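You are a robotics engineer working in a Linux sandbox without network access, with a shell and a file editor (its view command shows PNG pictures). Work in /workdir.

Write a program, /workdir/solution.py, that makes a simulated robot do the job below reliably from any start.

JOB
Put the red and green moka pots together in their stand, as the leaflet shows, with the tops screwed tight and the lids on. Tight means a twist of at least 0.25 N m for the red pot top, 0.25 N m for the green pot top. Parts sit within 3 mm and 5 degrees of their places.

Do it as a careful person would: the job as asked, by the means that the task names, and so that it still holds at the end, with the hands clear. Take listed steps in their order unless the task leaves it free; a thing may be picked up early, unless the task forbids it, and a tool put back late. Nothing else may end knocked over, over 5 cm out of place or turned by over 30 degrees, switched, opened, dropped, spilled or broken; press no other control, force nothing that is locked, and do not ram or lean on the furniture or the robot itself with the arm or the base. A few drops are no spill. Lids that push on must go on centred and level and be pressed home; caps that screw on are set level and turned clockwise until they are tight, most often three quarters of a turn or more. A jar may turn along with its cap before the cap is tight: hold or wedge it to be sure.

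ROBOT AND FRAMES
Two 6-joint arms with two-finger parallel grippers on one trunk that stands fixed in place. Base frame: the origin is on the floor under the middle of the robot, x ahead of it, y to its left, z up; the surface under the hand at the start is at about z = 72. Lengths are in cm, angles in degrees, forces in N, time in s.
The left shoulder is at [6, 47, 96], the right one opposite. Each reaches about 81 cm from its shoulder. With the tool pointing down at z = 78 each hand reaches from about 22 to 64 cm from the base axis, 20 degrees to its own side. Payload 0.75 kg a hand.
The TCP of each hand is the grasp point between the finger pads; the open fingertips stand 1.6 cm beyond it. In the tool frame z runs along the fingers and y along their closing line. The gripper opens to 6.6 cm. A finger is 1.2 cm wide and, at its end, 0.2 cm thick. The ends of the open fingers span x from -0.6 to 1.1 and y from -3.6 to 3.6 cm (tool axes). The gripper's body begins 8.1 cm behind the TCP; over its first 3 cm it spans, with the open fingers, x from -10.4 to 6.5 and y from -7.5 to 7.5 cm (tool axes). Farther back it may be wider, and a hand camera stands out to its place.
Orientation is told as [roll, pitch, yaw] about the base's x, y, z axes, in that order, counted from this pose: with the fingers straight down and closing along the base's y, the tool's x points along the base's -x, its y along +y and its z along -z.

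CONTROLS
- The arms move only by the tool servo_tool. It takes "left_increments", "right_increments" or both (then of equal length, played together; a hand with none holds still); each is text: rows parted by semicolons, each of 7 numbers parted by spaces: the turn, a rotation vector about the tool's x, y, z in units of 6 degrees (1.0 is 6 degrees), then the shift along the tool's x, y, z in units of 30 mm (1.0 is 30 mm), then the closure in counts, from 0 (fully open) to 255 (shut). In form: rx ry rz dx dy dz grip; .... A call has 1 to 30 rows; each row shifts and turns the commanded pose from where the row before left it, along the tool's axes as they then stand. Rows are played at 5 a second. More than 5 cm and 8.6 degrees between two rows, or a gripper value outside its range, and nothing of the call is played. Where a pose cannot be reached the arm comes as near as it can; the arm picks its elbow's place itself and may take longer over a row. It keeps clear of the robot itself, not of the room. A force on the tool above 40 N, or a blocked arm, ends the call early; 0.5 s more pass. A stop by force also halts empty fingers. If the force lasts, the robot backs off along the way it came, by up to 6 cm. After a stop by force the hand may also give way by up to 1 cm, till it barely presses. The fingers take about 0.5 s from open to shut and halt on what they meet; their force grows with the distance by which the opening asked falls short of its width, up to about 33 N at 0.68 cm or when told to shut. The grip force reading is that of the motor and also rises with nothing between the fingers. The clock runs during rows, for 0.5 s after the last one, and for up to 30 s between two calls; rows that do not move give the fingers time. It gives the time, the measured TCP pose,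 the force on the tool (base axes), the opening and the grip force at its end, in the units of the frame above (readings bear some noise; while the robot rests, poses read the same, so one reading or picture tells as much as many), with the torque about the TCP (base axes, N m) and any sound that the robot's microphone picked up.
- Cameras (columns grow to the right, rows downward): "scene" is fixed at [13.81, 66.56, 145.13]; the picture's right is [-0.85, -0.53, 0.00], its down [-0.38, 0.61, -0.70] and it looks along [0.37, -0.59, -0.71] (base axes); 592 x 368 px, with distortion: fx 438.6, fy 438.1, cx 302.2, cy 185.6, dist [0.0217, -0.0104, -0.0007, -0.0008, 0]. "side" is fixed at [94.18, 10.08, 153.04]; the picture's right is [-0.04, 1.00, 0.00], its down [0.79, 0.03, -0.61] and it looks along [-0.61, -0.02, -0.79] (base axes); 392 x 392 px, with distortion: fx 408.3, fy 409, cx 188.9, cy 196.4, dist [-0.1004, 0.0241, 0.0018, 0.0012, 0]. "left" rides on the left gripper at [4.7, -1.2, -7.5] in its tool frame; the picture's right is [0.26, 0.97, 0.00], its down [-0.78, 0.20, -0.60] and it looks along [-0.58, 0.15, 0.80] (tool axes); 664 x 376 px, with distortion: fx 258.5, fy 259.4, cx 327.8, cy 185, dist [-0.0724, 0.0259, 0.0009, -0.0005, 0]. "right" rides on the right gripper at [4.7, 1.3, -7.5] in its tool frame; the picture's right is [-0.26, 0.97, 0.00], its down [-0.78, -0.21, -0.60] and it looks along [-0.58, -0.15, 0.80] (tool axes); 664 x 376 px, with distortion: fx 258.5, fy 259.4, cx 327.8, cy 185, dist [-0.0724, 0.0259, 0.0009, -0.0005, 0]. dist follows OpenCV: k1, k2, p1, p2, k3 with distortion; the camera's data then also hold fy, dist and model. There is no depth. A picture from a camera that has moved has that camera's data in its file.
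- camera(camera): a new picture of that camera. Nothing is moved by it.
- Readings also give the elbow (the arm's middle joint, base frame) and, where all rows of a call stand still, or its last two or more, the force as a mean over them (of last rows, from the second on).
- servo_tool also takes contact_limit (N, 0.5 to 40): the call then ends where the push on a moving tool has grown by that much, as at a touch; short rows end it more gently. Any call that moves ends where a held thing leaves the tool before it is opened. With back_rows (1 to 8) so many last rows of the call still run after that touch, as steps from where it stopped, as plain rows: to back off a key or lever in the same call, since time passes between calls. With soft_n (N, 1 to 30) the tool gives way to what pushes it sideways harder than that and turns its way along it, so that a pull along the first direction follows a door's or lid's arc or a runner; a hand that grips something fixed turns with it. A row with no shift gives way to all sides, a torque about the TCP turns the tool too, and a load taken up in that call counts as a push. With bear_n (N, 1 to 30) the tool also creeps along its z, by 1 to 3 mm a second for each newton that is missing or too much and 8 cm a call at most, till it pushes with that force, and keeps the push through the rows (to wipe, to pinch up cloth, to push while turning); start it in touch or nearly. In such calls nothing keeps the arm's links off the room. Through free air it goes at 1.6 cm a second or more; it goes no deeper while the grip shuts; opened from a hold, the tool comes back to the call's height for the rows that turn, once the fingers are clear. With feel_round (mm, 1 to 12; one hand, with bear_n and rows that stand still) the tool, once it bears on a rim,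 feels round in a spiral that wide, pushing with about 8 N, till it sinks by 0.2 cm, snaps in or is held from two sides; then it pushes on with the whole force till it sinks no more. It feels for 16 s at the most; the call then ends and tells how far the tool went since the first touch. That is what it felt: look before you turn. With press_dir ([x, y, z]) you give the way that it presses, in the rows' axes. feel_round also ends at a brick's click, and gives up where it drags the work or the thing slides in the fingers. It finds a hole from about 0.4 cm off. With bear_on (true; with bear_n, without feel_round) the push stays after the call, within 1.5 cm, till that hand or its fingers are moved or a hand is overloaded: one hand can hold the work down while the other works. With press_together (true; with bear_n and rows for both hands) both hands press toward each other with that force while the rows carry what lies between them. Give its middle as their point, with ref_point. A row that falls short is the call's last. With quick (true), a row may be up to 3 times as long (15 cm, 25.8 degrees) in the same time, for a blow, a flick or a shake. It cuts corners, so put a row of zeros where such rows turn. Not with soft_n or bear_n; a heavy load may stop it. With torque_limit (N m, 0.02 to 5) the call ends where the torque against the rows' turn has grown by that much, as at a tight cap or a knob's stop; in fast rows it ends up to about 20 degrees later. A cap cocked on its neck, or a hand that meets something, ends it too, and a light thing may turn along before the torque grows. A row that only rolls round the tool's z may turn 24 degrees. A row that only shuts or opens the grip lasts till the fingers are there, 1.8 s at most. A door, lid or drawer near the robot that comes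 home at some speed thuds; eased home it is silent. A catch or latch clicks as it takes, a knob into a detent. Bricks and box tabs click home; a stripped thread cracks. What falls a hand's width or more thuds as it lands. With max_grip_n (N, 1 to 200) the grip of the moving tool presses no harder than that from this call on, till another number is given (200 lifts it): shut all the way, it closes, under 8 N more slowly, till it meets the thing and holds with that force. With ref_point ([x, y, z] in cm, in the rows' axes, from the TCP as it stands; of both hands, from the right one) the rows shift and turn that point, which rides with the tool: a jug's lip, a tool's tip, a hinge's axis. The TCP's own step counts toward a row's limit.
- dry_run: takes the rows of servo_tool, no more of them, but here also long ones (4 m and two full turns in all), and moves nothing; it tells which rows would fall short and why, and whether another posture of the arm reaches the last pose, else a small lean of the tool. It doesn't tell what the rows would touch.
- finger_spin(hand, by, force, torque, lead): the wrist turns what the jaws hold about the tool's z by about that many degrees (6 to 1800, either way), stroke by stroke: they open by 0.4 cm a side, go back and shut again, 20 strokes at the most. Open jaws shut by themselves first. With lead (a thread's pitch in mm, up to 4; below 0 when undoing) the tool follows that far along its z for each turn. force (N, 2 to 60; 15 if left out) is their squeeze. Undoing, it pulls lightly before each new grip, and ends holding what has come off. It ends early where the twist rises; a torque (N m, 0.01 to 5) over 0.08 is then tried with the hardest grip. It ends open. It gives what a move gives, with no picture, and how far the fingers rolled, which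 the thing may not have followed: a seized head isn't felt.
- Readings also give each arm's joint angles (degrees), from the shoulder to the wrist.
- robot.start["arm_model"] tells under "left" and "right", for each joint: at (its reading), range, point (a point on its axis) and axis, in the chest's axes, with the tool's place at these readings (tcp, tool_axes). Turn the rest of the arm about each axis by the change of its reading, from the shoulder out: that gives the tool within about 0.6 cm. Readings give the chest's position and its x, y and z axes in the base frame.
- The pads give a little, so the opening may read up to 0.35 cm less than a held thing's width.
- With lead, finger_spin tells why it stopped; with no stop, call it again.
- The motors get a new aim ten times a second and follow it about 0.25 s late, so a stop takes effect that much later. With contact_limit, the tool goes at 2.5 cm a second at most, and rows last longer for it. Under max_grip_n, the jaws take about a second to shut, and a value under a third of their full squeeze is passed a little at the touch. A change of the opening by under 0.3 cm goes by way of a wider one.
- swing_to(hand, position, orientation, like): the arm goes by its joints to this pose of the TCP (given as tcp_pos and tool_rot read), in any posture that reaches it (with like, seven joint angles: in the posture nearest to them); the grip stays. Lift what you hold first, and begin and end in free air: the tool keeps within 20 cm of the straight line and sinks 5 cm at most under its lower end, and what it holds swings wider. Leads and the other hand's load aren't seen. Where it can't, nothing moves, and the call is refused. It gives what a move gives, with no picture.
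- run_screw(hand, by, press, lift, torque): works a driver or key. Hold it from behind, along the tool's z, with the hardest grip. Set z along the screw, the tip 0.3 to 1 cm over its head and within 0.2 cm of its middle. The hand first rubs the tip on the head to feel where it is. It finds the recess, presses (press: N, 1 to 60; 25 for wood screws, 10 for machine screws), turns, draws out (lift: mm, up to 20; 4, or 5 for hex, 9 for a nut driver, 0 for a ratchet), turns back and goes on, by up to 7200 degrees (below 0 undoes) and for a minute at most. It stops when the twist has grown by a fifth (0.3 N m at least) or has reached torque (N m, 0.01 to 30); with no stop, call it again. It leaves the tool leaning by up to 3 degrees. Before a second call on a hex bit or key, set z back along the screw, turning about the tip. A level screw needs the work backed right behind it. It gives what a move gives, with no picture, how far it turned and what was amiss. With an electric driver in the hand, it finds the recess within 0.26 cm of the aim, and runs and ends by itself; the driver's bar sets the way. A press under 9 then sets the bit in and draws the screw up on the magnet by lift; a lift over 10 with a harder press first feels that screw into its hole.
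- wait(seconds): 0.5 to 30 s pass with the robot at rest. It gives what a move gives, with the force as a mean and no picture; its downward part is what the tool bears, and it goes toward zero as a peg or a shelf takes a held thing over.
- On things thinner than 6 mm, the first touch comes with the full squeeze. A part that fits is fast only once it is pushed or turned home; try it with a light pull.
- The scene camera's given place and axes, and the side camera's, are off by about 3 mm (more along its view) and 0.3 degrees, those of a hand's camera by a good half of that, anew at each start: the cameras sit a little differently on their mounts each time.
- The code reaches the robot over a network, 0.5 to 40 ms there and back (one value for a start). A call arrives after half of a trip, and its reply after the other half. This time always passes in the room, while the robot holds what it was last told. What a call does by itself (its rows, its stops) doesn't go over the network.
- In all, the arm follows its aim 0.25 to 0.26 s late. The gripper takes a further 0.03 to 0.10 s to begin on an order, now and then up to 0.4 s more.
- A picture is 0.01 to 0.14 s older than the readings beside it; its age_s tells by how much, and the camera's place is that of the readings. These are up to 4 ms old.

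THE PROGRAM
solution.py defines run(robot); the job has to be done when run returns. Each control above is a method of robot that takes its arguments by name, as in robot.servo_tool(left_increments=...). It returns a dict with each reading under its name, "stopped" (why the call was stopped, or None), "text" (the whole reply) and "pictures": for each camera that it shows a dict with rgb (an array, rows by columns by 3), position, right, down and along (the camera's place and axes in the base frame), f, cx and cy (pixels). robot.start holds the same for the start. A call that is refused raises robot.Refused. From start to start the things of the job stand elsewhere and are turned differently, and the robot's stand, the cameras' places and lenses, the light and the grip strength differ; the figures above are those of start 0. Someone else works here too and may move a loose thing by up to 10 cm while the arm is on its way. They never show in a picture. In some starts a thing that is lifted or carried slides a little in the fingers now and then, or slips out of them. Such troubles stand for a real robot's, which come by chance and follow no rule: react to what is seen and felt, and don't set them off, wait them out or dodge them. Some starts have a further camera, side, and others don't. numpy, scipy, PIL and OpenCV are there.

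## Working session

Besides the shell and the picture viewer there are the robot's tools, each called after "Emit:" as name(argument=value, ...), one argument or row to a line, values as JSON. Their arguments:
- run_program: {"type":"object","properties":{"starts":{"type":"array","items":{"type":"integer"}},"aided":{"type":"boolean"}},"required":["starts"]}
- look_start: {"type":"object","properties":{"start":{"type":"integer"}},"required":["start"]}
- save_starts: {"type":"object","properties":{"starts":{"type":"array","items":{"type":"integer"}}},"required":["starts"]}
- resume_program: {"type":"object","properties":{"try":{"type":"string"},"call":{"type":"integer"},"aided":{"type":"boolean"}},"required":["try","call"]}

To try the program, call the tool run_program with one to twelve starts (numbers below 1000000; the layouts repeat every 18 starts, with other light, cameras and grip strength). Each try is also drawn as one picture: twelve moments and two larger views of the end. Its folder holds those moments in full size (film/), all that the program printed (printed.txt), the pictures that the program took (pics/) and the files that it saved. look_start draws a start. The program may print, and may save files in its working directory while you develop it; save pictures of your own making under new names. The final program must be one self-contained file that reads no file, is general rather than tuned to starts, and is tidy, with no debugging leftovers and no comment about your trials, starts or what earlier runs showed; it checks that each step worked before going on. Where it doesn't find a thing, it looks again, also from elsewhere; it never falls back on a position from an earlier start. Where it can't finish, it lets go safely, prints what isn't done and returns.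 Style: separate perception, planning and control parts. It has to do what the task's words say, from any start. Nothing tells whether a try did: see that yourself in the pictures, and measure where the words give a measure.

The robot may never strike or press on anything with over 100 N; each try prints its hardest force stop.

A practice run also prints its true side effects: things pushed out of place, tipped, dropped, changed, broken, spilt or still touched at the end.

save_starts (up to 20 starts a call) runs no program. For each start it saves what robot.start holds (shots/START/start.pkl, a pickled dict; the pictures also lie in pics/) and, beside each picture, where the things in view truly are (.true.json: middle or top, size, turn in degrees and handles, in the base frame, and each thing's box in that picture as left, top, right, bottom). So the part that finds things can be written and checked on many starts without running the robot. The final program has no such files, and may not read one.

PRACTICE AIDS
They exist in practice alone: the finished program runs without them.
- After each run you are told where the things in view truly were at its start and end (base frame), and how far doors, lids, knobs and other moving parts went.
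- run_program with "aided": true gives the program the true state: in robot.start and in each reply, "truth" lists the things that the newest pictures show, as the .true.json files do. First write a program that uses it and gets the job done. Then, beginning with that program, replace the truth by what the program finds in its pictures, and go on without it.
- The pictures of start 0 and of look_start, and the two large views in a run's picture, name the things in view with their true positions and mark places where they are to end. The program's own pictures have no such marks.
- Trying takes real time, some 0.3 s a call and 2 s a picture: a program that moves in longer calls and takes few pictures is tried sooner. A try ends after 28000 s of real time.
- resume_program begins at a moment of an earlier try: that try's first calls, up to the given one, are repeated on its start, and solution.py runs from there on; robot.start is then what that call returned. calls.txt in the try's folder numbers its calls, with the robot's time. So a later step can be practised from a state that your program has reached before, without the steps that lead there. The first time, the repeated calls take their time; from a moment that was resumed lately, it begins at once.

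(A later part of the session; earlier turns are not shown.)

```bash
cd /workdir; cat exp/dbg.py exp/j1.py exp/go.py exp/sub.py; df -h /workdir; nproc
```

```text
import pickle,time
np.set_printoptions(precision=2,suppress=True,linewidth=200)
class Rec:
    """records pictures and truth"""
    limit,most,t0=3600,2100,time.time()
    def __init__(s,robot):
        s.r=robot;s.start=robot.start;s.Refused=robot.Refused;s.last=dict(robot.start);s.log=[];s.truth={};s.tag='';s.n=0;s.note(robot.start);s.f=open('trace.txt','w')
    def note(s,r):
        for t in (r.get('truth') or []): s.truth[t['name']]=t
    def __getattr__(s,name):
        def f(**k):
            if time.time()-s.t0>s.limit or s.n>s.most: raise SystemError('dev limit')
            r=getattr(s.r,name)(**k);s.last.update(r);s.note(r);s.n+=1
            if name!='camera':
                d='left' if ('left_increments' in k or k.get('hand')=='left') else 'right'
                s.f.write(f"{s.n} {name} {d} rows {k.get(d+'_increments','').count(';')+1} { {a:b for a,b in k.items() if not a.endswith('increments')} } p {r.get(d+'_tcp_pos')} rot {r.get(d+'_tool_rot')} F {r.get(d+'_contact_force')} M {r.get(d+'_moment')} w {r.get(d+'_grip_width')} {r.get(d+'_finger_force')} {[l for l in r['text'].split(chr(10)) if not l.startswith(('left','right','chest','time','stops so'))]}\n");s.f.flush()
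            if name=='camera': s.log.append(dict(tag=s.tag,n=s.n,cam=k['camera'],pic=r['pictures'][k['camera']],truth=dict(s.truth),read={k:v for k,v in s.last.items() if k not in('pictures','text','truth')}))
            return r
        return f
    def save(s,**k): pickle.dump(dict(log=s.log,model=s.start.get('arm_model'),**k),open('log.pkl','wb'))
def tr(R,*ns):
    for n in ns:
        t=R.truth[n];print('   truth',n,t['centre'],'yaw',t['yaw'],'tilt',t['tilt'],t['foot_top_z'])
def show(A,tag):
    L=A.readings;d=A.side;P=A.pose
    print(tag,'#',A.robot.n,'p',P.point,'rpy',Rotation.from_matrix(P.axes@TOOL_DOWN).as_euler('xyz',degrees=True).round(1),'F',L[d+'_contact_force'],'M',L[d+'_moment'],'w',L[d+'_grip_width'],L[d+'_finger_force'],[l[:150] for l in L['text'].split('\n') if not l.startswith(('left','right','chest','time','stops so'))] or '')
CALX={'left':np.array([0.27,0.48,-0.33,-1.76,1.48,1.54,0.14,0.03,0.11,0.11,-0.28,-0.03]),'right':np.array([0.67,0.26,0,-1.15,-0.38,0.73,-0.08,0.08,-0.02,0.01,-0.11,-0.01])}
def arms0(robot):
    R=Rec(robot);rd=dict(robot.start)
    if 'arm_model' not in rd: rd['arm_model']=pickle.load(open('/workdir/shots/0/start.pkl','rb'))['arm_model']
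    out=[]
    for s in('left','right'):
        A=Arm(R,rd,s);x=CALX[s].copy();x[:6]=rad(x[:6]);x[9:]=rad(x[9:]);A.calibration.values=x;out.append(A)
    return R,*out
DEBUG=[]
# dev wrapper: records pictures, fits, truth and job states
import time,traceback,copy,os,sys
NAMES={('boiler','large'):'large boiler',('boiler','small'):'small boiler',('funnel','large'):'large filled funnel',('funnel','small'):'small filled funnel',('gasket','large'):'large gasket',('gasket','small'):'small gasket',('plate','large'):'large filter plate',('plate','small'):'small filter plate',('top','large'):'red pot top',('top','small'):'green pot top',('lid','large'):'red pot lid',('lid','small'):'green pot lid'}
G={'fits':[]};LOG=open('log.txt','w')
def log(*a): print(*a,file=LOG,flush=True)
def tfoot(thing):
    T=G['R'].truth;n=NAMES[thing.shape.kind,thing.shape.size] if thing.shape else 'pot stand'
    if n not in T: return None,None
    t=T[n];c=at_height(t['centre'],t['foot_top_z'][0])
    return (c+1.6*level(rad(t['yaw'])) if thing.shape and thing.shape.kind=='top' else c),t
_fit=fit_outline
def fit_outline(*a,**k):
    G.setdefault('all',[]).append(_fit(*a,**k));return G['all'][-1]
_measure=measure
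def measure(view,thing,*a,**k):
    prior=thing.pose;G['all']=[];r=_measure(view,thing,*a,**k);f=next((x for x in G['all'] if x.pose is r),None) or max(G['all'],key=lambda x:x.support);c,t=tfoot(thing);who=sys._getframe(1).f_code.co_name;who2=sys._getframe(2).f_code.co_name
    i=len(G['R'].log)-1
    G['fits'].append(dict(kw=k,pic=i,who=who,who2=who2,key=thing.shape and (thing.shape.kind,thing.shape.size),prior=(prior.point,prior.axes),fit=(f.pose.point,f.pose.axes),support=f.support,seen=f.seen,free=np.packbits(view.free>.5),cal=G['job'].arms[view.side].calibration.values.copy()))
    log('  [%d #%d] %s/%s %s'%(i,G['R'].n,who2,who,thing),f.pose.point,'d',f.pose.point-prior.point,'tilt',deg(f.pose.axes[:2,2]).round(1),'sup %.2f seen %.2f'%(f.support,f.seen),'' if r else 'NONE','' if c is None else '| true %s off %s t%s y%s'%(c.round(1),f.pose.point-c,t['tilt'],t['yaw']))
    return r
def state(job):
    b=job.bench;P=lambda p:(p.point,p.axes);h=job.hold
    return dict(arms={s:(a.calibration.values,a.command,a.command_known,a.closure) for s,a in job.arms.items()},side=job.arm.side,board=P(b.board.pose),stand=P(b.stand.pose),parts={(s.kind,s.size):P(p.pose) for s,p in b.parts.items()},placed=[(s.kind,s.size) for s in b.placed],tight=[(s.kind,s.size) for s in job.tight],aimed=[(s.kind,s.size) for s in job.screwed],home=job.stand_home,drags=job.drags,hold=h and ((h.part.shape.kind,h.part.shape.size),dict(vars(h.move)),P(h.grasp)),model=job.readings['arm_model'])
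def restore(job,S):
    for s,a in job.arms.items(): a.calibration.values,a.command,a.command_known,a.closure=S['arms'][s]
    job.arm=job.arms[S['side']]
    job.bench=b=Bench(Thing(BOARD_OUTLINE,Pose(*S['board'])),Thing(STAND_OUTLINE,Pose(*S['stand'])),{SHAPES[k]:Thing(Outline.rings(SHAPES[k].rings),Pose(*p),SHAPES[k]) for k,p in S['parts'].items()})
    b.placed={SHAPES[k] for k in S['placed']};job.tight={SHAPES[k] for k in S['tight']};job.screwed={SHAPES[k] for k in S.get('aimed',[])};job.stand_home=S['home'];job.drags=S['drags']
    job.planner=Planner({s:a.chain for s,a in job.arms.items()},b)
    if S['hold']:
        k,m,g=S['hold'];job.hold=Hold(b.parts[SHAPES[k]],Move(**m),Pose(*g),job.arm.opening,job.arm.look());job.measure_hold(job.hold.view)
def wrapm(cls,name,before=None,after=None):
    f=getattr(cls,name)
    def g(s,*a,**k):
        n=G['R'].n
        if before: before(s,*a,**k)
        r=f(s,*a,**k)
        if after: after(s,n,r,*a,**k)
        return r
    g.__code__=g.__code__.replace(co_name=name);setattr(cls,name,g)
def brief(A):
    L=A.readings;d=A.side;P=A.pose
    return 'p %s F %s M %s w %s %s'%(P.point,L[d+'_contact_force'],L[d+'_moment'],L[d+'_grip_width'],L[d+'_finger_force'])
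def b_step(job):
    n=G['R'].n+G['n0'];G['states'][n]=copy.deepcopy(state(job));log('== step at call',n,'t %.0f real %.0f'%(job.readings['time_s'],time.time()-G['t0']))
    if G.get('stop') and G['stop'](job): raise Impasse('dev stop')
wrapm(Job,'step',b_step)
wrapm(Job,'recover',lambda j,s,c:log('!! SETBACK',c,s,'| lost',s.lost))
wrapm(Planner,'move',after=lambda p,n,m,part:log('pick',part,m and '%s lean %.0f yaw %.0f->%.0f cost %.1f spot %s'%(m.side,deg(m.lean),deg(m.pick_yaw),deg(m.place_yaw),m.cost,m.spot)))
wrapm(Job,'drag_stand',lambda j,s:log('drag',s))
wrapm(Arm,'settle',after=lambda A,n,r,goal,tip=(0,0,0),**k:log('  settle',r,G['R'].n-n,A.error(goal,tip)[:3],deg(A.error(goal,tip)[3:])))
wrapm(Arm,'sink',after=lambda A,n,r,goal,tip=(0,0,0),**k:log('  sink left %.2f'%r,G['R'].n-n,A.error(goal,tip)[:2],brief(A)))
def b_rise(A,*a,**k): G['p']=A.pose.point
wrapm(Arm,'rise',b_rise,lambda A,n,r,*a,**k:log('  rise',G['R'].n-n,A.pose.point-G['p'],r or ''))
wrapm(Arm,'set_opening',after=lambda A,n,r,*a,**k:log('  grip',a,brief(A),r or ''))
def b_roll(A,*a,**k): G['room']=A.roll_room
wrapm(Arm,'roll',b_roll,lambda A,n,r,ang,*a,**k:log('  roll %.0f did %.0f'%(deg(ang),deg(G['room']-A.roll_room)),k,'#',G['R'].n,brief(A),'tilt %.1f'%deg(A.pose.tilt),(r or '')[:90]))
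wrapm(Arm,'press',after=lambda A,n,r,f:log('  press',f,G['R'].n-n,brief(A),'tilt %.1f'%deg(A.pose.tilt)))
wrapm(Job,'measure_hold',after=lambda j,n,r,v:log('    grasp',j.hold.grasp.point,deg(j.hold.grasp.axes[:2,2]).round(1)))
_run=run
def dev_run(robot,resume=None,stop=None):
    R=G['R']=Rec(robot);G.update(states={},t0=time.time(),n0=0,stop=stop)
    init=Job.__init__
    if resume:
        S=pickle.load(open('/workdir/runs/%s/states.pkl'%resume[0],'rb'))[resume[1]];G['n0']=resume[1];R.start=dict(R.start,arm_model=S['model'])
        Job.first_survey=lambda job:restore(job,S)
    def init2(job,r): init(job,r);G['job']=job
    Job.__init__=init2
    try: _run(R)
    except Exception: traceback.print_exc(file=sys.stdout)
    finally:
        print('calls',R.n,'pics',len(R.log),'t',R.last['time_s'],'real %.0f'%(time.time()-G['t0']))
        pickle.dump(G['states'],open('states.pkl','wb'));R.save(fits=G['fits'])
def run(robot): dev_run(robot)
import os
os.chdir('/workdir')
def sub(f,a,b,n=1):
    s=open(f).read(); assert s.count(a)>=1,(f,a); open(f,'w').write(s.replace(a,b) if n==0 else s.replace(a,b,n))
def between(f,a,b,new):
    s=open(f).read(); i=s.index(a); j=s.index(b,i) if b else len(s); open(f,'w').write(s[:i]+new+s[j:])
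Filesystem      Size  Used Avail Use% Mounted on
/dev/vda        252G  2.4G   79G   3% /
2
```

```bash
cd /workdir; cat src/b_view.py
```

```text
# ======================================================================================
# Perception: pictures and edges
# ======================================================================================

# Outline of the finger on the tool's +y side, with y counted from its pad.
FINGER_OUTLINE = np.array(
    [(x, y, 1.65) for x in (-0.6, 0.8) for y in (0.0, 0.3)]
    + [(x, y, -3.7) for x in (-2.9, 1.3) for y in (0.3, 2.2)]
    + [(1.9, 1.2, -3.7), (1.9, 2.6, -3.7)]
    + [(x, y, -6.0) for x in (-3.5, 1.6) for y in (0.3, 4.0)])


def sample(image, pixels):
    """Bilinear samples of an image at an array of (column, row) places."""
    flat = np.asarray(pixels, np.float32).reshape(-1, 2)
    padded = np.vstack([flat, np.zeros((-len(flat) % 512, 2), np.float32)]).reshape(-1, 512, 2)
    values = cv2.remap(image, padded, None, cv2.INTER_LINEAR, borderMode=cv2.BORDER_CONSTANT)
    values = values.reshape(-1, *image.shape[2:])[:len(flat)]
    return values.reshape(pixels.shape[:-1] + image.shape[2:])


class View:
    """A picture and the camera that took it."""

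    def __init__(self, picture):
        self.rgb = np.ascontiguousarray(picture["rgb"])
        self.focal = np.array([picture["f"], picture.get("fy", picture["f"])], float)
        self.middle = np.array([picture["cx"], picture["cy"]], float)
        self.distortion = np.array(picture.get("dist", np.zeros(5)), float)
        axes = nearest_rotation(np.array([picture[k] for k in ("right", "down", "along")]).T)
        self.camera = Pose(np.array(picture["position"], float), axes)
        self.tone = cv2.GaussianBlur(self.rgb.astype(np.float32) / 255, (0, 0), 0.6) ** 0.7
        self.free = np.zeros(self.rgb.shape[:2], np.float32)  # 1 where the picture shows the room
        self.free[4:-4, 4:-4] = 1

    def hide(self, points):
        """Leaves the convex thing with these corner points out of the picture's free part."""
        hull = cv2.convexHull(self.project(points).round().astype(np.int32))
        cv2.fillConvexPoly(self.free, hull, 0)
        cv2.polylines(self.free, [hull], True, 0, 6)

    def project(self, points):
        local = self.camera.to_local(points)
        depth = np.maximum(local[..., 2], 0.05)
        x, y = local[..., 0] / depth, local[..., 1] / depth
        r2 = np.minimum(x * x + y * y, 9.0)
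        k1, k2, p1, p2, k3 = self.distortion
        gain = 1 + r2 * (k1 + r2 * (k2 + r2 * k3))
        bent = np.stack([x * gain + 2 * p1 * x * y + p2 * (r2 + 2 * x * x),
                         y * gain + p1 * (r2 + 2 * y * y) + 2 * p2 * x * y], -1)
        return np.clip(bent * self.focal + self.middle, -4000, 4000)

    def undistort(self, pixels):
        matrix = np.diag(np.r_[self.focal, 1.0])
        matrix[:2, 2] = self.middle
        pixels = np.asarray(pixels, float).reshape(-1, 1, 2)
        flat = cv2.undistortPointsIter(pixels, matrix, self.distortion, None, None, (3, 30, 1e-8))
        return flat.reshape(-1, 2)

    def sees(self, points):
        return sample(self.free, self.project(points)) > 0.99

    def normals(self, points, tangents):
        """Pixels of points on a curve and the curve's normals in the picture."""
        pixels = self.project(points)
        along = self.project(points + 0.01 * tangents) - pixels
        along /= norm(along, axis=-1, keepdims=True) + 1e-12
        return pixels, np.stack([-along[..., 1], along[..., 0]], -1)

    def trace(self, points, tangents, reach):
        """Looks for the edge within `reach` pixels of each point on a curve."""
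        pixels, normals = self.normals(points, tangents)
        steps = np.arange(-reach - 0.75, reach + 0.8, 0.25)
        profile = sample(self.tone, pixels[:, None] + steps[:, None] * normals[:, None])
        change, steps = profile[:, 4:] - profile[:, :-4], steps[2:-2]
        strength = norm(change, axis=2)
        peak = np.zeros(strength.shape, bool)
        peak[:, 1:-1] = (strength[:, 1:-1] >= strength[:, :-2]) & (strength[:, 1:-1] > strength[:, 2:])
        merit = peak * np.sqrt(strength) * np.exp(-0.5 * (steps / reach) ** 2)
        rows, best = np.arange(len(points)), np.clip(merit.argmax(1), 1, len(steps) - 2)
        before, top, after = (strength[rows, best + k] for k in (-1, 0, 1))
        fine = np.clip(0.5 * (before - after) / (before - 2 * top + after - 1e-9), -1, 1)
        visible = sample(self.free, pixels) > 0.99
        found = visible & (merit.max(1) > 0)
        slope = np.stack([((self.project(points + 0.01 * axis) - pixels) * normals).sum(1) / 0.01
                          for axis in np.eye(3)], 1)
        glare = visible & (profile.min(axis=(1, 2)) > 0.97)
        return Trace(steps[best] + 0.25 * fine, slope, top * found, np.sign(change[rows, best].sum(1)), visible, glare)


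class HandView(View):
    """A hand camera's picture, with the arm's readings when it was taken."""

    def __init__(self, picture, side, joints, read_tool, opening):
        super().__init__(picture)
        self.side, self.joints, self.tool = side, joints, read_tool
        self.mount = Pose(read_tool.to_local(self.camera.point), read_tool.axes.T @ self.camera.axes)
        for sign in (1, -1):
            self.hide(read_tool.to_world((FINGER_OUTLINE + [0, opening / 2, 0]) * [1, sign, 1]))


@dataclass
class Trace:
    offset: np.ndarray    # pixels from each point to its edge
    slope: np.ndarray     # pixels that the point moves that way for a cm along x, y and z
    strength: np.ndarray
    sign: np.ndarray      # 1 where the picture gets brighter that way
    visible: np.ndarray
    glare: np.ndarray     # where the picture is too bright to show an edge


def edge_weights(strength, miss, reach):
    return strength ** 2 / (strength ** 2 + 0.04 ** 2) / (1 + (miss / (0.4 * reach)) ** 2) ** 2


@dataclass
class Outline:
    """Edges of a thing as points with tangents, in the thing's own frame."""
    points: np.ndarray
    tangents: np.ndarray

    @staticmethod
    def rings(rings, spacing=0.2):
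        points, tangents = [], []
        for radius, height in rings:
            count = max(16, int(2 * np.pi * radius / spacing))
            angle = np.arange(count) * 2 * np.pi / count
            cos, sin, one = np.cos(angle), np.sin(angle), np.ones(count)
            points.append(np.c_[radius * cos, radius * sin, height * one])
            tangents.append(np.c_[-sin, cos, 0 * one])
        return Outline(np.vstack(points), np.vstack(tangents))

    @staticmethod
    def lines(lines, height, spacing=0.2):
        points, tangents = [], []
        for start, end in np.array(lines, float):
            count = max(1, int(norm(end - start) / spacing))
            share = (np.arange(count)[:, None] + 0.5) / count
            points.append(np.c_[start + share * (end - start), np.full(count, height)])
            tangents.append(np.tile(np.r_[(end - start) / norm(end - start), 0.0], (count, 1)))
        return Outline(np.vstack(points), np.vstack(tangents))

    @staticmethod
    def rectangle(length, width, height, spacing):
        corners = np.array([(1, 1), (-1, 1), (-1, -1), (1, -1)]) * [length / 2, width / 2]
        return Outline.lines(list(zip(corners, np.roll(corners, -1, 0))), height, spacing)

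    def shifted(self, shift):
        return Outline(self.points + shift, self.tangents)

    def __add__(self, other):
        return Outline(np.vstack([self.points, other.points]), np.vstack([self.tangents, other.tangents]))


@dataclass
class Fit:
    pose: Pose
    support: float  # share of the visible outline that lies on an edge
    seen: float     # share of the outline that is visible


def edge_scores(views, points, tangents):
    """How well each row of points, with their tangents, lies on edges in the views."""
    total, count = 0.0, 0.0
    for view in views:
        pixels, normals = view.normals(points, tangents)
        soft = cv2.GaussianBlur(view.tone, (0, 0), 1.0)
        slope_x, slope_y = (sample(cv2.Sobel(soft, -1, *order), pixels) for order in ((1, 0), (0, 1)))
        across = norm(slope_x * normals[..., :1] + slope_y * normals[..., 1:], axis=-1)
        along = norm(slope_x * normals[..., 1:] - slope_y * normals[..., :1], axis=-1)
        visible = sample(view.free, pixels) > 0.99
        total = total + (visible * (across - 2 * along).clip(0) / (across + 0.25)).sum(1)
        count = count + visible.sum(1)
    return total / (count + 0.25 * points.shape[1])


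def search_outline(view, outline, pose, span, step=0.07):
    """The few level shifts of `pose`, within `span`, at which the outline lies best on edges."""
    ticks = np.arange(-span, span + 1e-6, step)
    shifts = np.stack(np.meshgrid(ticks, ticks, [0.0]), -1).reshape(-1, 1, 3)
    scores = edge_scores([view], pose.to_world(outline.points[::2]) + shifts, outline.tangents[::2] @ pose.axes.T)
    peaks = scores * (scores == ndimage.maximum_filter(scores.reshape(len(ticks), -1), 3).ravel())
    return [pose.shifted(shift) for shift in shifts[np.argsort(-peaks)[:3], 0]]


def fit_outline(views, outline, pose, spread, reaches=(4, 3, 2, 1.5, 1.5)):
    """Refines `pose` so that the outline lies on the edges in the views.

    `spread` is how far the pose may be off: three shifts and three turns along its own axes.
    Bright things bleed into dark ones in a picture; that shift is fitted along with the pose.
    """
    start, bleed = pose, 0.1
    frame = np.kron(np.eye(2), start.axes)
    prior = np.zeros((7, 7))
    prior[:6, :6] = frame @ np.diag(1 / np.square(spread)) @ frame.T
    prior[6, 6] = 1 / 0.1 ** 2
    for reach in reaches:
        points, tangents = pose.to_world(outline.points), outline.tangents @ pose.axes.T
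        traces = [view.trace(points, tangents, reach) for view in views]
        rows = np.vstack([np.c_[trace.slope, np.cross(points - pose.point, trace.slope), -trace.sign]
                          for trace in traces])
        offset = np.concatenate([trace.offset for trace in traces])
        strength = np.concatenate([trace.strength for trace in traces])
        wanted = np.r_[pose.error_to(start), 0.1]
        step = np.r_[np.zeros(6), bleed]
        for _ in range(4):
            weighted = rows.T * edge_weights(strength, offset - rows @ step, reach)
            step = np.linalg.solve(weighted @ rows + prior, weighted @ offset + prior @ wanted)
        pose, bleed = Pose(pose.point + step[:3], turn(step[3:6]) @ pose.axes), step[6]
    visible = np.concatenate([trace.visible for trace in traces])
    hits = (np.abs(offset - rows @ step) < 0.6) & (strength > 0.025)
    glare = sum(trace.glare.sum() for trace in traces)
    return Fit(pose, hits.sum() / max(visible.sum() - 0.7 * glare, 1), visible.mean())
```

```bash
cd /workdir; cat src/c_calib.py src/d_detect.py
```

```text
# ======================================================================================
# Perception: where the hands truly are
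# ======================================================================================

EDGE_WEIGHT = 0.5  # of a point on an edge, whose errors are shared with its neighbours


class Calibration:
    """What an arm's readings are off by: its joints' zeros and its camera's seat."""

    SPREAD = np.r_[rad([1.0, 1.0, 1.0, 3.0, 3.0, 3.0]), [0.17] * 3, rad([0.17] * 3)]

    def __init__(self, chain):
        self.chain, self.values = chain, np.zeros(12)

    @property
    def offsets(self):
        return self.values[:6]

    def tool(self, joints):
        return self.chain.pose(joints + self.offsets)

    def place(self, view):
        """Sets the view's camera pose. Returns how that pose changes with the values."""
        tool, jacobian, _ = self.chain.state(view.joints + self.offsets)
        view.tool = tool
        view.camera = Pose(tool.to_world(view.mount.point + self.values[6:9]),
                           tool.axes @ turn(self.values[9:]) @ view.mount.axes)
        jacobian[:3] += np.cross(jacobian[3:].T, view.camera.point - tool.point).T
        return np.hstack([jacobian, np.kron(np.eye(2), tool.axes)])


def find_features(view):
    """Undistorted places and descriptors of the distinct spots in a view."""
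    grey = (np.sqrt(cv2.cvtColor(view.rgb, cv2.COLOR_RGB2GRAY) / 255) * 255).astype(np.uint8)
    mask = cv2.erode(view.free.astype(np.uint8), np.ones((9, 9), np.uint8))
    sift = cv2.SIFT_create(nfeatures=1500, contrastThreshold=0.015, enable_precise_upscale=True)
    spots, descriptors = sift.detectAndCompute(grey, mask)
    if len(spots) < 2:
        return np.zeros((2, 2)), np.zeros((2, 128), np.float32)
    return view.undistort([spot.pt for spot in spots]), np.sqrt(descriptors / descriptors.sum(1, keepdims=True))


def match_features(first, second):
    """Index pairs of the spots that two views share."""
    likeness = first[1] @ second[1].T
    ours, theirs = np.arange(len(likeness)), likeness.argmax(1)
    best, mutual = likeness[ours, theirs], likeness.argmax(0)[theirs] == ours
    likeness[ours, theirs] = 0
    pairs = np.c_[ours, theirs][mutual & (1 - best < 0.5 * (1 - likeness.max(1)))]
    if len(pairs) < 12:
        return []
    _, agree = cv2.findEssentialMat(first[0][pairs[:, 0]], second[0][pairs[:, 1]], np.eye(3),
                                    cv2.RANSAC, 0.999, 0.004)
    return pairs[agree.ravel() > 0] if agree is not None and agree.sum() >= 12 else []


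def find_tracks(views):
    """Spots seen in three or more views: for each sighting its spot, its view and its place."""
    features = [find_features(view) for view in views]
    owner = np.concatenate([[i] * len(places) for i, (places, _) in enumerate(features)])
    first = np.searchsorted(owner, np.arange(len(views)))
    links = np.array([(first[i] + ours, first[j] + theirs) for i in range(len(views)) for j in range(i)
                      for ours, theirs in match_features(features[i], features[j])]).reshape(-1, 2)
    graph = sparse.coo_matrix((np.ones(len(links)), links.T), (len(owner),) * 2)
    count, spot = csgraph.connected_components(graph, directed=False)
    sightings = np.bincount(spot)
    distinct_views = np.bincount(np.unique(np.c_[spot, owner], axis=0)[:, 0], minlength=count)
    keep = ((sightings >= 3) & (sightings == distinct_views))[spot]
    places = np.vstack([places for places, _ in features])
    return np.unique(spot[keep], return_inverse=True)[1], owner[keep], places[keep]


def calibrate(views, calibrations):
    """Fits the arms' calibrations so that the views agree on the spots that they share.

    Returns how firmly that fixes the calibrations' values, as an information matrix.
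    """
    sides = list(calibrations)
    prior = np.tile(1 / Calibration.SPREAD ** 2, len(sides))
    spot, owner, places = find_tracks(views)
    if len(spot) == 0:
        return np.diag(prior)
    gather = sparse.csr_matrix((np.ones(len(spot)), (spot, np.arange(len(spot)))))

    def per_spot(values):
        return (gather @ values.reshape(len(spot), -1)).reshape(-1, *values.shape[1:])

    def cameras():
        slopes = np.zeros((len(views), 6, len(sides), 12))
        for slope, view in zip(slopes, views):
            slope[:, sides.index(view.side)] = calibrations[view.side].place(view)
        return (np.array([view.camera.point for view in views])[owner],
                np.array([view.camera.axes for view in views])[owner],
                slopes.reshape(len(views), 6, -1)[owner])

    def triangulate(centres, axes):
        rays = np.einsum("nij,nj->ni", axes, np.c_[places, np.ones(len(places))])
        rays /= norm(rays, axis=1)[:, None]
        across = np.eye(3) - rays[:, :, None] * rays[:, None]
        guess = centres + 35.0 * rays
        return np.linalg.solve(per_spot(across + 1e-4 * np.eye(3)),
                               per_spot(across @ centres[..., None] + 1e-4 * guess[..., None]))[..., 0]

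    focal = views[0].focal[0]
    for round_ in range(26):
        centres, axes, slopes = cameras()
        if round_ in (0, 4, 8):
            points = triangulate(centres, axes)
        offset = points[spot] - centres
        local = np.einsum("nji,nj->ni", axes, offset)
        depth = np.maximum(local[:, 2:], 1.0)
        miss = (local[:, :2] / depth - places) * focal
        weight = (local[:, 2] > 4) / (1 + (miss ** 2).sum(1) / max(0.6, 30 * 0.75 ** round_) ** 2) / 0.6
        by_local = np.concatenate([np.tile(np.eye(2), (len(spot), 1, 1)), (-local[:, :2] / depth)[..., None]], 2)
        by_point = by_local @ axes.transpose(0, 2, 1) * (focal * weight / depth[:, 0])[:, None, None]
        by_values = np.concatenate([-by_point, np.cross(by_point, offset[:, None])], 2) @ slopes
        weighted = (miss * weight[:, None])[..., None]
        transposed = by_point.transpose(0, 2, 1)
        inverse = np.linalg.inv(per_spot(transposed @ by_point) + 1e-3 * np.eye(3))
        coupling, pull = per_spot(transposed @ by_values), per_spot(transposed @ weighted)
        rows, shared = by_values.reshape(-1, len(prior)), (inverse @ coupling).reshape(-1, len(prior))
        values = np.concatenate([calibrations[side].values for side in sides])
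        information = rows.T @ rows - coupling.reshape(shared.shape).T @ shared + np.diag(prior)
        step = -np.linalg.solve(information, rows.T @ weighted.ravel() - shared.T @ pull.ravel() + prior * values)
        points -= (inverse @ (pull + coupling @ step[:, None]))[..., 0]
        for side, part in zip(sides, (values + step).reshape(-1, 12)):
            calibrations[side].values = part
    cameras()
    return information


def refine(views, calibrations, information, things):
    """Fits the calibrations and the things' places together, to the things' edges in the views.

    The things stay upright and keep their heights over one another.
    """
    sides, count = list(calibrations), len(information)
    prior = np.diag(np.r_[np.zeros(count), 1.0, 100.0, np.tile([1.0, 1.0, 100.0], len(things))])
    prior[:count, :count] = information
    total = np.zeros(len(prior))  # the change so far: values, height, bleed, each thing's x, y and yaw
    for reach in (4, 2.5, 1.5, 1.5):
        blocks, traces = [], []
        for view in views:
            by_values, first = calibrations[view.side].place(view), 12 * sides.index(view.side)
            for i, thing in enumerate(things):
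                points = thing.pose.to_world(thing.outline.points)
                if view.sees(points).mean() < 0.3:
                    continue
                trace = view.trace(points, thing.outline.tangents @ thing.pose.axes.T, reach)
                block, slope = np.zeros((len(points), len(prior))), trace.slope
                block[:, first:first + 12] = -np.c_[slope, np.cross(points - view.camera.point, slope)] @ by_values
                block[:, count:count + 2] = np.c_[slope[:, 2], -trace.sign]
                block[:, count + 2 + 3 * i:][:, :3] = np.c_[slope[:, :2], np.cross(points - thing.pose.point, slope)[:, 2]]
                blocks.append(block)
                traces.append(trace)
        rows, strength = np.vstack(blocks), np.concatenate([trace.strength for trace in traces])
        offset = np.concatenate([trace.offset for trace in traces]) - rows[:, count + 1] * total[count + 1]
        step = np.zeros(len(prior))
        for _ in range(3):
            weighted = rows.T * edge_weights(strength, offset - rows @ step, reach) * EDGE_WEIGHT
            step = np.linalg.solve(weighted @ rows + prior, weighted @ offset - prior @ total)
        total += step
        for side, change in zip(sides, step[:count].reshape(-1, 12)):
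            calibrations[side].values += change
        for thing, (x, y, yaw) in zip(things, step[count + 2:].reshape(-1, 3)):
            thing.pose = thing.pose.turned(UP * yaw, thing.pose.point).shifted([x, y, step[count]])
    for view in views:
        calibrations[view.side].place(view)


# ======================================================================================
# Perception: finding the things
# ======================================================================================

BOARD_HEIGHT = 73.2  # about; it is measured
RESTING_HEIGHTS = (0.0, -1.2, POCKET_FLOOR, STAND_SIZE[2])  # over the board: it, the table, a pocket, the stand
LEAST_SUPPORT = 0.42  # share of an outline that must lie on edges
BOARD_OUTLINE = Outline.rectangle(*BOARD_SIZE, 0.0, 1.0)
STAND_OUTLINE = sum((Outline.rings([(radius, STAND_SIZE[2])]).shifted([along, 0, 0])
                     for along, radius in POCKETS.values()), Outline.rectangle(*STAND_SIZE, 0.3))

# Blueness, greenness and lightness, counted from the board's.
BOARD_TINT, WOOD, COFFEE = (0.0, 0.0, 0.0), (-0.5, -0.02, -0.05), (-0.75, -0.03, -0.15)
WHITE, DARK_METAL = (-0.2, 0.0, 0.27), (-0.2, 0.01, -0.3)
PAINT = {"large": (-0.75, -0.21, -0.1), "small": (-0.09, 0.21, -0.1)}
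SHADED_PAINT = {"large": (-0.47, -0.11, -0.6), "small": (-0.18, 0.09, -0.6)}


def patches(shape):
    """What a part looks like from above: inner radius, outer radius, height and tint of its patches."""
    return {"boiler": [(0.0, 1.3, shape.height, DARK_METAL)],
            "funnel": [(0.0, 1.3, shape.rings[0][1], COFFEE)],
            "gasket": [(shape.radius - 0.5, shape.radius - 0.2, 0.8, WHITE), (0.0, 0.9, 0.55, BOARD_TINT)],
            "plate": [(0.7, 1.3, 0.15, WHITE)],
            "top": [(0.8, 2.0, shape.height, SHADED_PAINT[shape.size])],
            "lid": [(1.2, 2.2, 0.8, PAINT[shape.size])]}[shape.kind]


@dataclass(eq=False)
class Thing:
    outline: Outline
    pose: Pose          # of its foot; a top's x axis points along its handle
    shape: Shape = None

    def __str__(self):
        return str(self.shape or "stand")

    @property
    def middle(self):
        """The middle of a part's upper rim."""
        return self.pose.to_world([0.0, 0.0, self.shape.rings[0][1]])


def tints(tone):
    red, green, blue = np.moveaxis(np.log(tone + 0.05), -1, 0)
    return np.stack([blue - red, green - (red + blue) / 2, (red + green + blue) / 3], -1)


def likeness(tint, wanted):
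    """From 1 for the wanted tint down to 0 for a very different one."""
    spread = np.array([0.07, 0.04, 0.35]) + [0.2, 0.25, 0.0] * np.abs(wanted)
    return 1 / (1 + (((tint - wanted) / spread) ** 2).sum(-1) / 4)


def balanced(views, board):
    """The views that show enough of the board, with their tints counted from the board's."""
    ticks = (np.arange(1 - size / 2, size / 2 - 0.9, 0.5) for size in BOARD_SIZE)
    points = board.to_world(np.stack(np.meshgrid(*ticks, [0.0]), -1).reshape(-1, 3))
    kept = []
    for view in views:
        tint = tints(view.tone)
        seen = sample(tint, view.project(points))[view.sees(points)]
        if len(seen) > 150:
            view.tint = np.float32(tint - np.median(seen[seen[:, 0] >= np.median(seen[:, 0])], axis=0))
            kept.append(view)
    return kept


class Chart:
    """Views redrawn from straight above, as they meet level planes."""

    def __init__(self, views, middle, half_size, cell):
        self.views, self.cell, self.layers = views, cell, {}
        xs, ys = (centre + np.arange(-half, half + cell / 2, cell) for centre, half in zip(middle, half_size))
        self.grid = np.stack(np.meshgrid(xs, ys, [middle[2]], indexing="ij"), -1)[:, :, 0]

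    def layer(self, height):
        """Sums over the views, at this height: their weights, tints and doubled edge directions."""
        height = round(height, 2)
        if height not in self.layers:
            coarse = cv2.resize(self.grid, None, fx=0.25, fy=0.25) + UP * height
            empty = np.zeros(self.grid.shape[:2] + (6,), np.float32)
            self.layers[height] = sum((self.share(view, coarse) for view in self.views), empty)
        return self.layers[height]

    def share(self, view, coarse):
        ray, size = view.camera.point - coarse, self.grid.shape[1::-1]
        sharpness = cv2.resize(np.float32(20 * ray[..., 2] / (ray ** 2).sum(2)).clip(0, 1), size)
        pixels = cv2.resize(np.float32(view.project(coarse)), size)
        tone, free, tint = (cv2.remap(image, pixels, None, cv2.INTER_LINEAR)
                            for image in (view.tone, view.free, view.tint))
        weight, soft = (free > 0.99) * sharpness ** 2, cv2.GaussianBlur(tone, (5, 5), 0.8)
        by_x, by_y = (cv2.Sobel(soft, -1, *order, scale=1 / 8) for order in ((0, 1), (1, 0)))
        cos, sin = (cv2.transform(part, np.ones((1, 3))) for part in (by_x ** 2 - by_y ** 2, 2 * by_x * by_y))
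        gain = weight / (cv2.magnitude(cos, sin) + 0.025 ** 2)
        return cv2.merge([weight, *(weight * plane for plane in cv2.split(tint)), gain * cos, gain * sin])

    def offsets(self, reach):
        ticks = np.arange(-math.ceil(reach / self.cell), math.ceil(reach / self.cell) + 1) * self.cell
        return np.meshgrid(ticks, ticks, indexing="ij")

    @staticmethod
    def gather(image, kernel):
        return cv2.filter2D(np.float32(image), -1, np.float32(kernel), borderType=cv2.BORDER_CONSTANT)

    def tint(self, height):
        sums = self.layer(height)
        return sums[..., 1:4] / (sums[..., :1] + 1e-4)

    def patch_tint(self, inner, outer, height):
        distance = np.hypot(*self.offsets(outer))
        kernel = (distance >= inner) & (distance <= outer)
        sums = self.gather(self.layer(height)[..., :4], kernel / kernel.sum())
        return sums[..., 1:] / (sums[..., :1] + 1e-3)

    def ring_score(self, radius, height):
        """For each place: how much of a ring around it lies on edges, from -1 to 1."""
        x, y = self.offsets(radius + 3 * self.cell)
        kernel, angle = np.exp(-((np.hypot(x, y) - radius) / self.cell) ** 2), 2 * np.arctan2(y, x)
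        kernel, sums = kernel / kernel.sum(), self.layer(height)
        edges = self.gather(sums[..., 4], kernel * np.cos(angle)) + self.gather(sums[..., 5], kernel * np.sin(angle))
        return edges / (self.gather(sums[..., 0], kernel) + 0.1)

    def rings_score(self, rings, lift):
        scores = [self.ring_score(radius, height + lift) for radius, height in rings]
        return np.average(scores, axis=0, weights=[radius for radius, _ in rings])

    def part_scores(self, shape, lift):
        """For each place: how well the edges and the colours fit this part, standing `lift` over the board."""
        edges = self.rings_score(shape.rings, lift)
        if shape.kind == "plate":  # unlike a gasket, it has no hole
            edges -= self.ring_score(shape.radius - 0.7, 0.15 + lift).clip(0)
        return edges, np.prod([likeness(self.patch_tint(inner, outer, height + lift), tint)
                               for inner, outer, height, tint in patches(shape)], axis=0)

    def best_box(self, merit, size, yaws):
        """The box in which the merit stands out most from the merit just around it, and by how much."""
        x, y = self.offsets(norm(size) / 2 + 3)
        scores = []
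        for yaw in yaws:
            beyond = np.maximum(np.abs(x * math.cos(yaw) + y * math.sin(yaw)) - size[0] / 2,
                                np.abs(y * math.cos(yaw) - x * math.sin(yaw)) - size[1] / 2)
            inside, around = beyond < 0, (beyond > 0) & (beyond < 2)
            scores.append(self.gather(merit, inside / inside.sum() - around / around.sum()))
        which, row, column = np.unravel_index(np.argmax(scores), (len(yaws),) + merit.shape)
        return upright(self.grid[row, column], yaws[which]), np.max(scores)


def glimpse_board(views):
    """Where the blue board lies, roughly, or None. Its x axis points to the robot's left."""
    for view in views:
        view.tint = np.float32(tints(view.tone))
    chart = Chart(views, (45.0, 0.0, BOARD_HEIGHT), (35, 65), 0.5)
    blue, green, _ = cv2.split(chart.tint(0.0))
    pose, contrast = chart.best_box((blue - 2 * np.abs(green)).clip(0, 0.2), BOARD_SIZE, rad(np.arange(60, 121, 2)))
    return pose if contrast > 0.02 else None


def find_board(views):
    pose = glimpse_board(views)
    if pose is None:
        return None
    fit = fit_outline(views, BOARD_OUTLINE, pose, [1, 1, 0.3, 1e-4, 1e-4, 0.03], reaches=(10, 6, 4, 3, 2))
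    return Thing(BOARD_OUTLINE, fit.pose)


def find_stand(views, board):
    """The stand, with its x axis pointing from the large pocket to the small one, or None."""
    chart = Chart(balanced(views, board), board.point, (24, 34), 0.25)
    tint = chart.tint(STAND_SIZE[2])
    pose, _ = chart.best_box(likeness(tint, WOOD) * (1 - likeness(tint, BOARD_TINT)), STAND_SIZE[:2],
                             rad(np.arange(0, 180, 3)))
    fits = [fit_outline(chart.views, STAND_OUTLINE, pose.turned(UP * flip, pose.point),
                        [1, 1, 0.2, 1e-4, 1e-4, 0.05], reaches=(8, 5, 3, 2, 1.5)) for flip in (0, np.pi)]
    best = max(fits, key=lambda fit: fit.support)
    return Thing(STAND_OUTLINE, best.pose) if best.support > 0.4 else None


def find_loaded_stand(views, board, near, uppermost):
    """The stand, somewhere about the pose `near`, found by the thing that is uppermost at each pocket, or None."""
    chart, scores = Chart(balanced(views, board), near.point, (20, 20), 0.125), []
    for thing, (_, radius) in zip(uppermost, POCKETS.values()):
        rings = thing.shape.rings if thing.shape else [(radius, STAND_SIZE[2])]
        scores.append(ndimage.maximum_filter(chart.rings_score(rings, thing.pose.point[2] - near.point[2]).clip(0), 3))
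    yaws = near.yaw + rad(np.arange(-40, 41))
    pairs = np.array([np.prod([ndimage.shift(score, -along * level(yaw)[:2] / chart.cell, order=0)
                               for score, (along, _) in zip(scores, POCKETS.values())], axis=0) for yaw in yaws])
    which, row, column = np.unravel_index(pairs.argmax(), pairs.shape)
    return Thing(STAND_OUTLINE, upright(chart.grid[row, column], yaws[which])) if pairs.max() > 0.2 else None


def handle_yaw(views, shape, foot):
    """The bearing of a top's handle, from the edges of its bar and of the spout opposite."""
    rim = shape.radius
    outline = Outline.lines([[(rim + 0.3, y), (rim + 2.0, y)] for y in (-0.38, 0.38)], shape.height - 1.0, 0.1)
    outline += Outline.lines([[(-rim - 0.5, 0), (-rim + 0.1, y)] for y in (-0.85, 0.85)], shape.height, 0.1)
    yaws = rad(np.arange(0, 360, 1.5))
    axes = np.array([turn(UP * yaw).T for yaw in yaws])
    scores = edge_scores(views, foot + outline.points @ axes, outline.tangents @ axes)
    return yaws[ndimage.gaussian_filter1d(scores, 1.5, mode="wrap").argmax()]


def part_candidates(chart, board, shape, lifts):
    """Places where a part may stand: for each its merit, how well the colours fit, and the part's foot."""
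    to_holder = np.min([norm(chart.grid - board.to_world(place), axis=2) for place in HOLDERS], axis=0)
    for lift in {*lifts, RAIL_HEIGHT * (shape.kind == "plate")}:
        edges, colours = chart.part_scores(shape, lift)
        merit = edges * colours * (shape.kind == "funnel" or to_holder > 2.0)
        peaks = (edges == ndimage.maximum_filter(edges, 9)) & (merit > 0.2)
        yield from zip(merit[peaks], colours[peaks], chart.grid[peaks] + UP * lift)


def find_parts(views, board, shapes, taken=(), lifts=(0.0,), near=None):
    """Those of the parts that show in the views, away from the things that are `taken`."""
    area = (board.point, (22, 33)) if near is None else (at_height(near, board.point[2]), (17, 17))
    chart = Chart(balanced(views, board), *area, 0.125)
    if not chart.views:
        return {}
    candidates = [(merit, colours, foot, i) for i, shape in enumerate(shapes)
                  for merit, colours, foot in part_candidates(chart, board, shape, lifts)
                  if all(norm((foot - other.pose.point)[:2]) > other.shape.radius for other in taken)]
    sites, feet, scores = [], {}, np.zeros((len(shapes), len(candidates)))
    tries = collections.Counter()
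    for _, colours, foot, i in sorted(candidates, key=lambda candidate: -candidate[0]):
        site = next((j for j, other in enumerate(sites) if norm((foot - other)[:2]) < 3.3), len(sites))
        if site == len(sites):
            sites.append(foot)
        tries[i, site] += 1
        if tries[i, site] <= len(lifts):
            fit = fit_outline(chart.views, Outline.rings(shapes[i].rings), upright(foot),
                              [0.3, 0.3, 0.02, 1e-4, 1e-4, 1e-4], reaches=(3, 2, 1.5))
            if fit.support > 0.36 and fit.support * colours > max(scores[i, site], 0.2):
                scores[i, site], feet[i, site] = fit.support * colours, fit.pose.point
    found = {}
    for i, site in zip(*linear_sum_assignment(scores, maximize=True)):
        if (i, site) in feet:
            shape, foot = shapes[i], feet[i, site]
            yaw = handle_yaw(chart.views, shape, foot) if shape.kind == "top" else 0.0
            found[shape] = Thing(Outline.rings(shape.rings), upright(foot, yaw), shape)
    return found


def shows(views, board, part):
    """Whether the views show a part at its place, by its edges and its colour."""
    inner, outer, height, tint = patches(part.shape)[0]
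    chart = Chart(balanced(views, board), part.pose.point, (4, 4), 0.125)
    fit = fit_outline(views, part.outline, part.pose, [0.2, 0.2, 0.1, 0.01, 0.01, 1e-3], (2, 1.5))
    return (fit.support > LEAST_SUPPORT and bool(chart.views)
            and likeness(chart.patch_tint(inner, outer, height)[32, 32], tint) > 0.45)


def measure(view, thing, span=0.8, rise=0.1, tilt=0.005, askew=False):
    """The pose of a thing that is about where it is thought to be, or None if it isn't there.

    It may be `span` to the side, `rise` higher or lower, and tilted by `tilt`. With `askew` it may
    also hang by one side on the rim of the part under it.
    """
    def fits(start, tilt):
        spread = [1, 1, rise, tilt, tilt, 1e-3 if thing.shape else 0.03]
        return [fit_outline([view], thing.outline, pose, spread, reaches=(3, 2.5, 2, 1.5, 1.5))
                for pose in [start, *search_outline(view, thing.outline, start, span)]]

    def merit(fit):
        return fit.support - 0.1 * norm(fit.pose.point - thing.pose.point)

    fit = max(fits(thing.pose, tilt), key=merit)
    if askew and fit.support < 0.7:
        leaning = [thing.pose.turned(level(rad(way)) * rad(8), thing.middle) for way in range(0, 360, 60)]
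        fit = max([fit] + [other for pose in leaning for other in fits(pose.shifted(UP * 0.3), 0.06)], key=merit)
    return fit.pose if fit.seen > 0.1 and fit.support > LEAST_SUPPORT else None
```

```bash
cd /workdir; cat exp/bend.py; cat exp/fv.py exp/pv.py exp/fin.py exp/rel.py; ls runs | tail -30; ls runs/030_start92
```

```text
from off import *
import glob,re
S=pickle.load(open('/workdir/shots/0/start.pkl','rb'))
ch={s:Arm(None,dict(S),s).chain for s in('left','right')}
def bend(self,pose):
    offset = self.wrist(pose) - self.shoulder
    forearm = math.atan2(offset[2], norm(offset[:2])) - math.acos(min(1.0, norm(offset) / self.span))
    along = pose.axes[:, 2]
    return forearm - math.atan2(along[2], along @ level(bearing(offset)))
for r in sys.argv[1:]:
  for d in sorted(glob.glob(f'/workdir/runs/{r}*')):
    out=[]
    for l in open(d+'/trace.txt'):
        m=re.match(r'(\d+) servo_tool (\w+) .* p (\[.*?\]) rot (\[.*?\])',l)
        if m:
            P=Pose(np.array(eval(m[3])),Rotation.from_euler('xyz',eval(m[4]),degrees=True).as_matrix()@TOOL_DOWN)
            out.append((round(deg(bend(ch[m[2]],P))),int(m[1]),m[2]))
    print(d[-11:],min(out),min(o for o in out if o[1]<47))
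"""show logged fits: fv.py RUN pic[:k] ..."""
from off import *
import glob
def loadfits(run):
    d=glob.glob(f'/workdir/runs/{run}*')[0];D=pickle.load(open(d+'/log.pkl','rb'));return D
def fview(D,f,mask=True):
    v=view_of(D['log'][f['pic']],D['model'],f['cal'])
    if mask: v.free=np.unpackbits(f['free'])[:v.free.size].reshape(v.free.shape).astype(np.float32)
    return v
def thing_of(f,which='prior'):
    sh=f['key'] and SHAPES[f['key']];return Thing(Outline.rings(sh.rings) if sh else STAND_OUTLINE,Pose(*f[which]),sh)
if __name__=='__main__':
    D=loadfits(sys.argv[1]);ims=[];lab=[]
    for a in sys.argv[2:]:
        p,k=(list(map(int,a.split(':')))+[0])[:2];f=[f for f in D['fits'] if f['pic']==p][k];v=fview(D,f);t=thing_of(f,'fit')
        o=Outline(t.outline.points[::2],t.outline.tangents[::2]);o=Outline(o.points[v.sees(t.pose.to_world(o.points))],None)
        ims.append(cv2.resize(draw(v,o,t.pose,3,half=85 if t.shape else 170),(510,510)));lab.append(f'{a} {t} {f["support"]:.2f}')
    mont(ims,'/workdir/v/m.png',min(3,len(ims)),1,lab)
"""show logged pictures: pv.py RUN ids"""
from fv import *
D=loadfits(sys.argv[1]);ids=list(map(int,sys.argv[2:]))
mont([D['log'][i]['pic']['rgb'][:,:,::-1].copy() for i in ids],'/workdir/v/m.png',2,1,ids)
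# last seen truth of each pot's parts against its boiler, at each sighting of all of them
import pickle,sys,glob,numpy as np
for d in sorted(sum((glob.glob(f'/workdir/runs/{r}*') for r in sys.argv[1:]),[])):
    try: D=pickle.load(open(d+'/log.pkl','rb'))
    except Exception as e: continue
    T=D['log'][-1]['truth']
    if not T: continue
    for size,col in (('large','red'),('small','green')):
        b=T.get(size+' boiler');out=[]
        for n in (size+' boiler',size+' filled funnel',size+' gasket',size+' filter plate',col+' pot top',col+' pot lid'):
            t=T.get(n)
            if not t: continue
            c=np.array(t['centre'][:2])
            if 'top' in n: c=c+1.6*np.array([np.cos(np.radians(t['yaw'])),np.sin(np.radians(t['yaw']))])
            ref=np.array(b['centre'][:2])
            if 'boiler' in n:
                s=T['pot stand'];ref=np.array(s['centre'][:2])+(-6 if size=='large' else 6)*np.array([np.cos(np.radians(s['yaw'])),np.sin(np.radians(s['yaw']))])
            out.append('%s %.1f z%.1f t%d'%(n.split()[-1][:3],np.linalg.norm(c-ref),t['foot_top_z'][0],t['tilt']))
        print(d[-7:],size,' | '.join(out))
import pickle,sys,glob
for d in sorted(sum((glob.glob(f'/workdir/runs/{r}*') for r in sys.argv[1:]),[])):
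    try: D=pickle.load(open(d+'/log.pkl','rb'))
    except Exception as e: continue
    for top,boiler,z in (('red pot top','large boiler',79),('green pot top','small boiler',78.3)):
        out=[];first=None;tot=0;last=None
        for e in D['log']:
            T=e['truth']
            if top in T and boiler in T and z<T[top]['foot_top_z'][0]<z+1.3 and abs(T[top]['centre'][0]-T[boiler]['centre'][0])<2 and abs(T[top]['centre'][1]-T[boiler]['centre'][1])<2:
                r=(T[boiler]['yaw']-T[top]['yaw'])%360
                if last is not None: tot+=(r-last+15)%360-15
                if last is None or abs(r-last)>0: out.append('%d(%.1f,#%d)'%(tot,T[top]['foot_top_z'][0],e['n']))
                last=r
        if out: print(d[-11:],top[:5],' '.join(out))
028_start73
028_start74
028_start75
028_start76
028_start77
028_start78
028_start79
028_start80
028_start81
028_start82
028_start83
029_start75
029_start76
029_start78
029_start84
029_start85
029_start86
029_start87
029_start88
029_start89
030_start90
030_start91
030_start92
030_start93
030_start94
030_start95
030_start96
030_start97
030_start98
030_start99
calls.txt
film.png
log.txt
printed.txt
solution.py
states.pkl
trace.txt
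```

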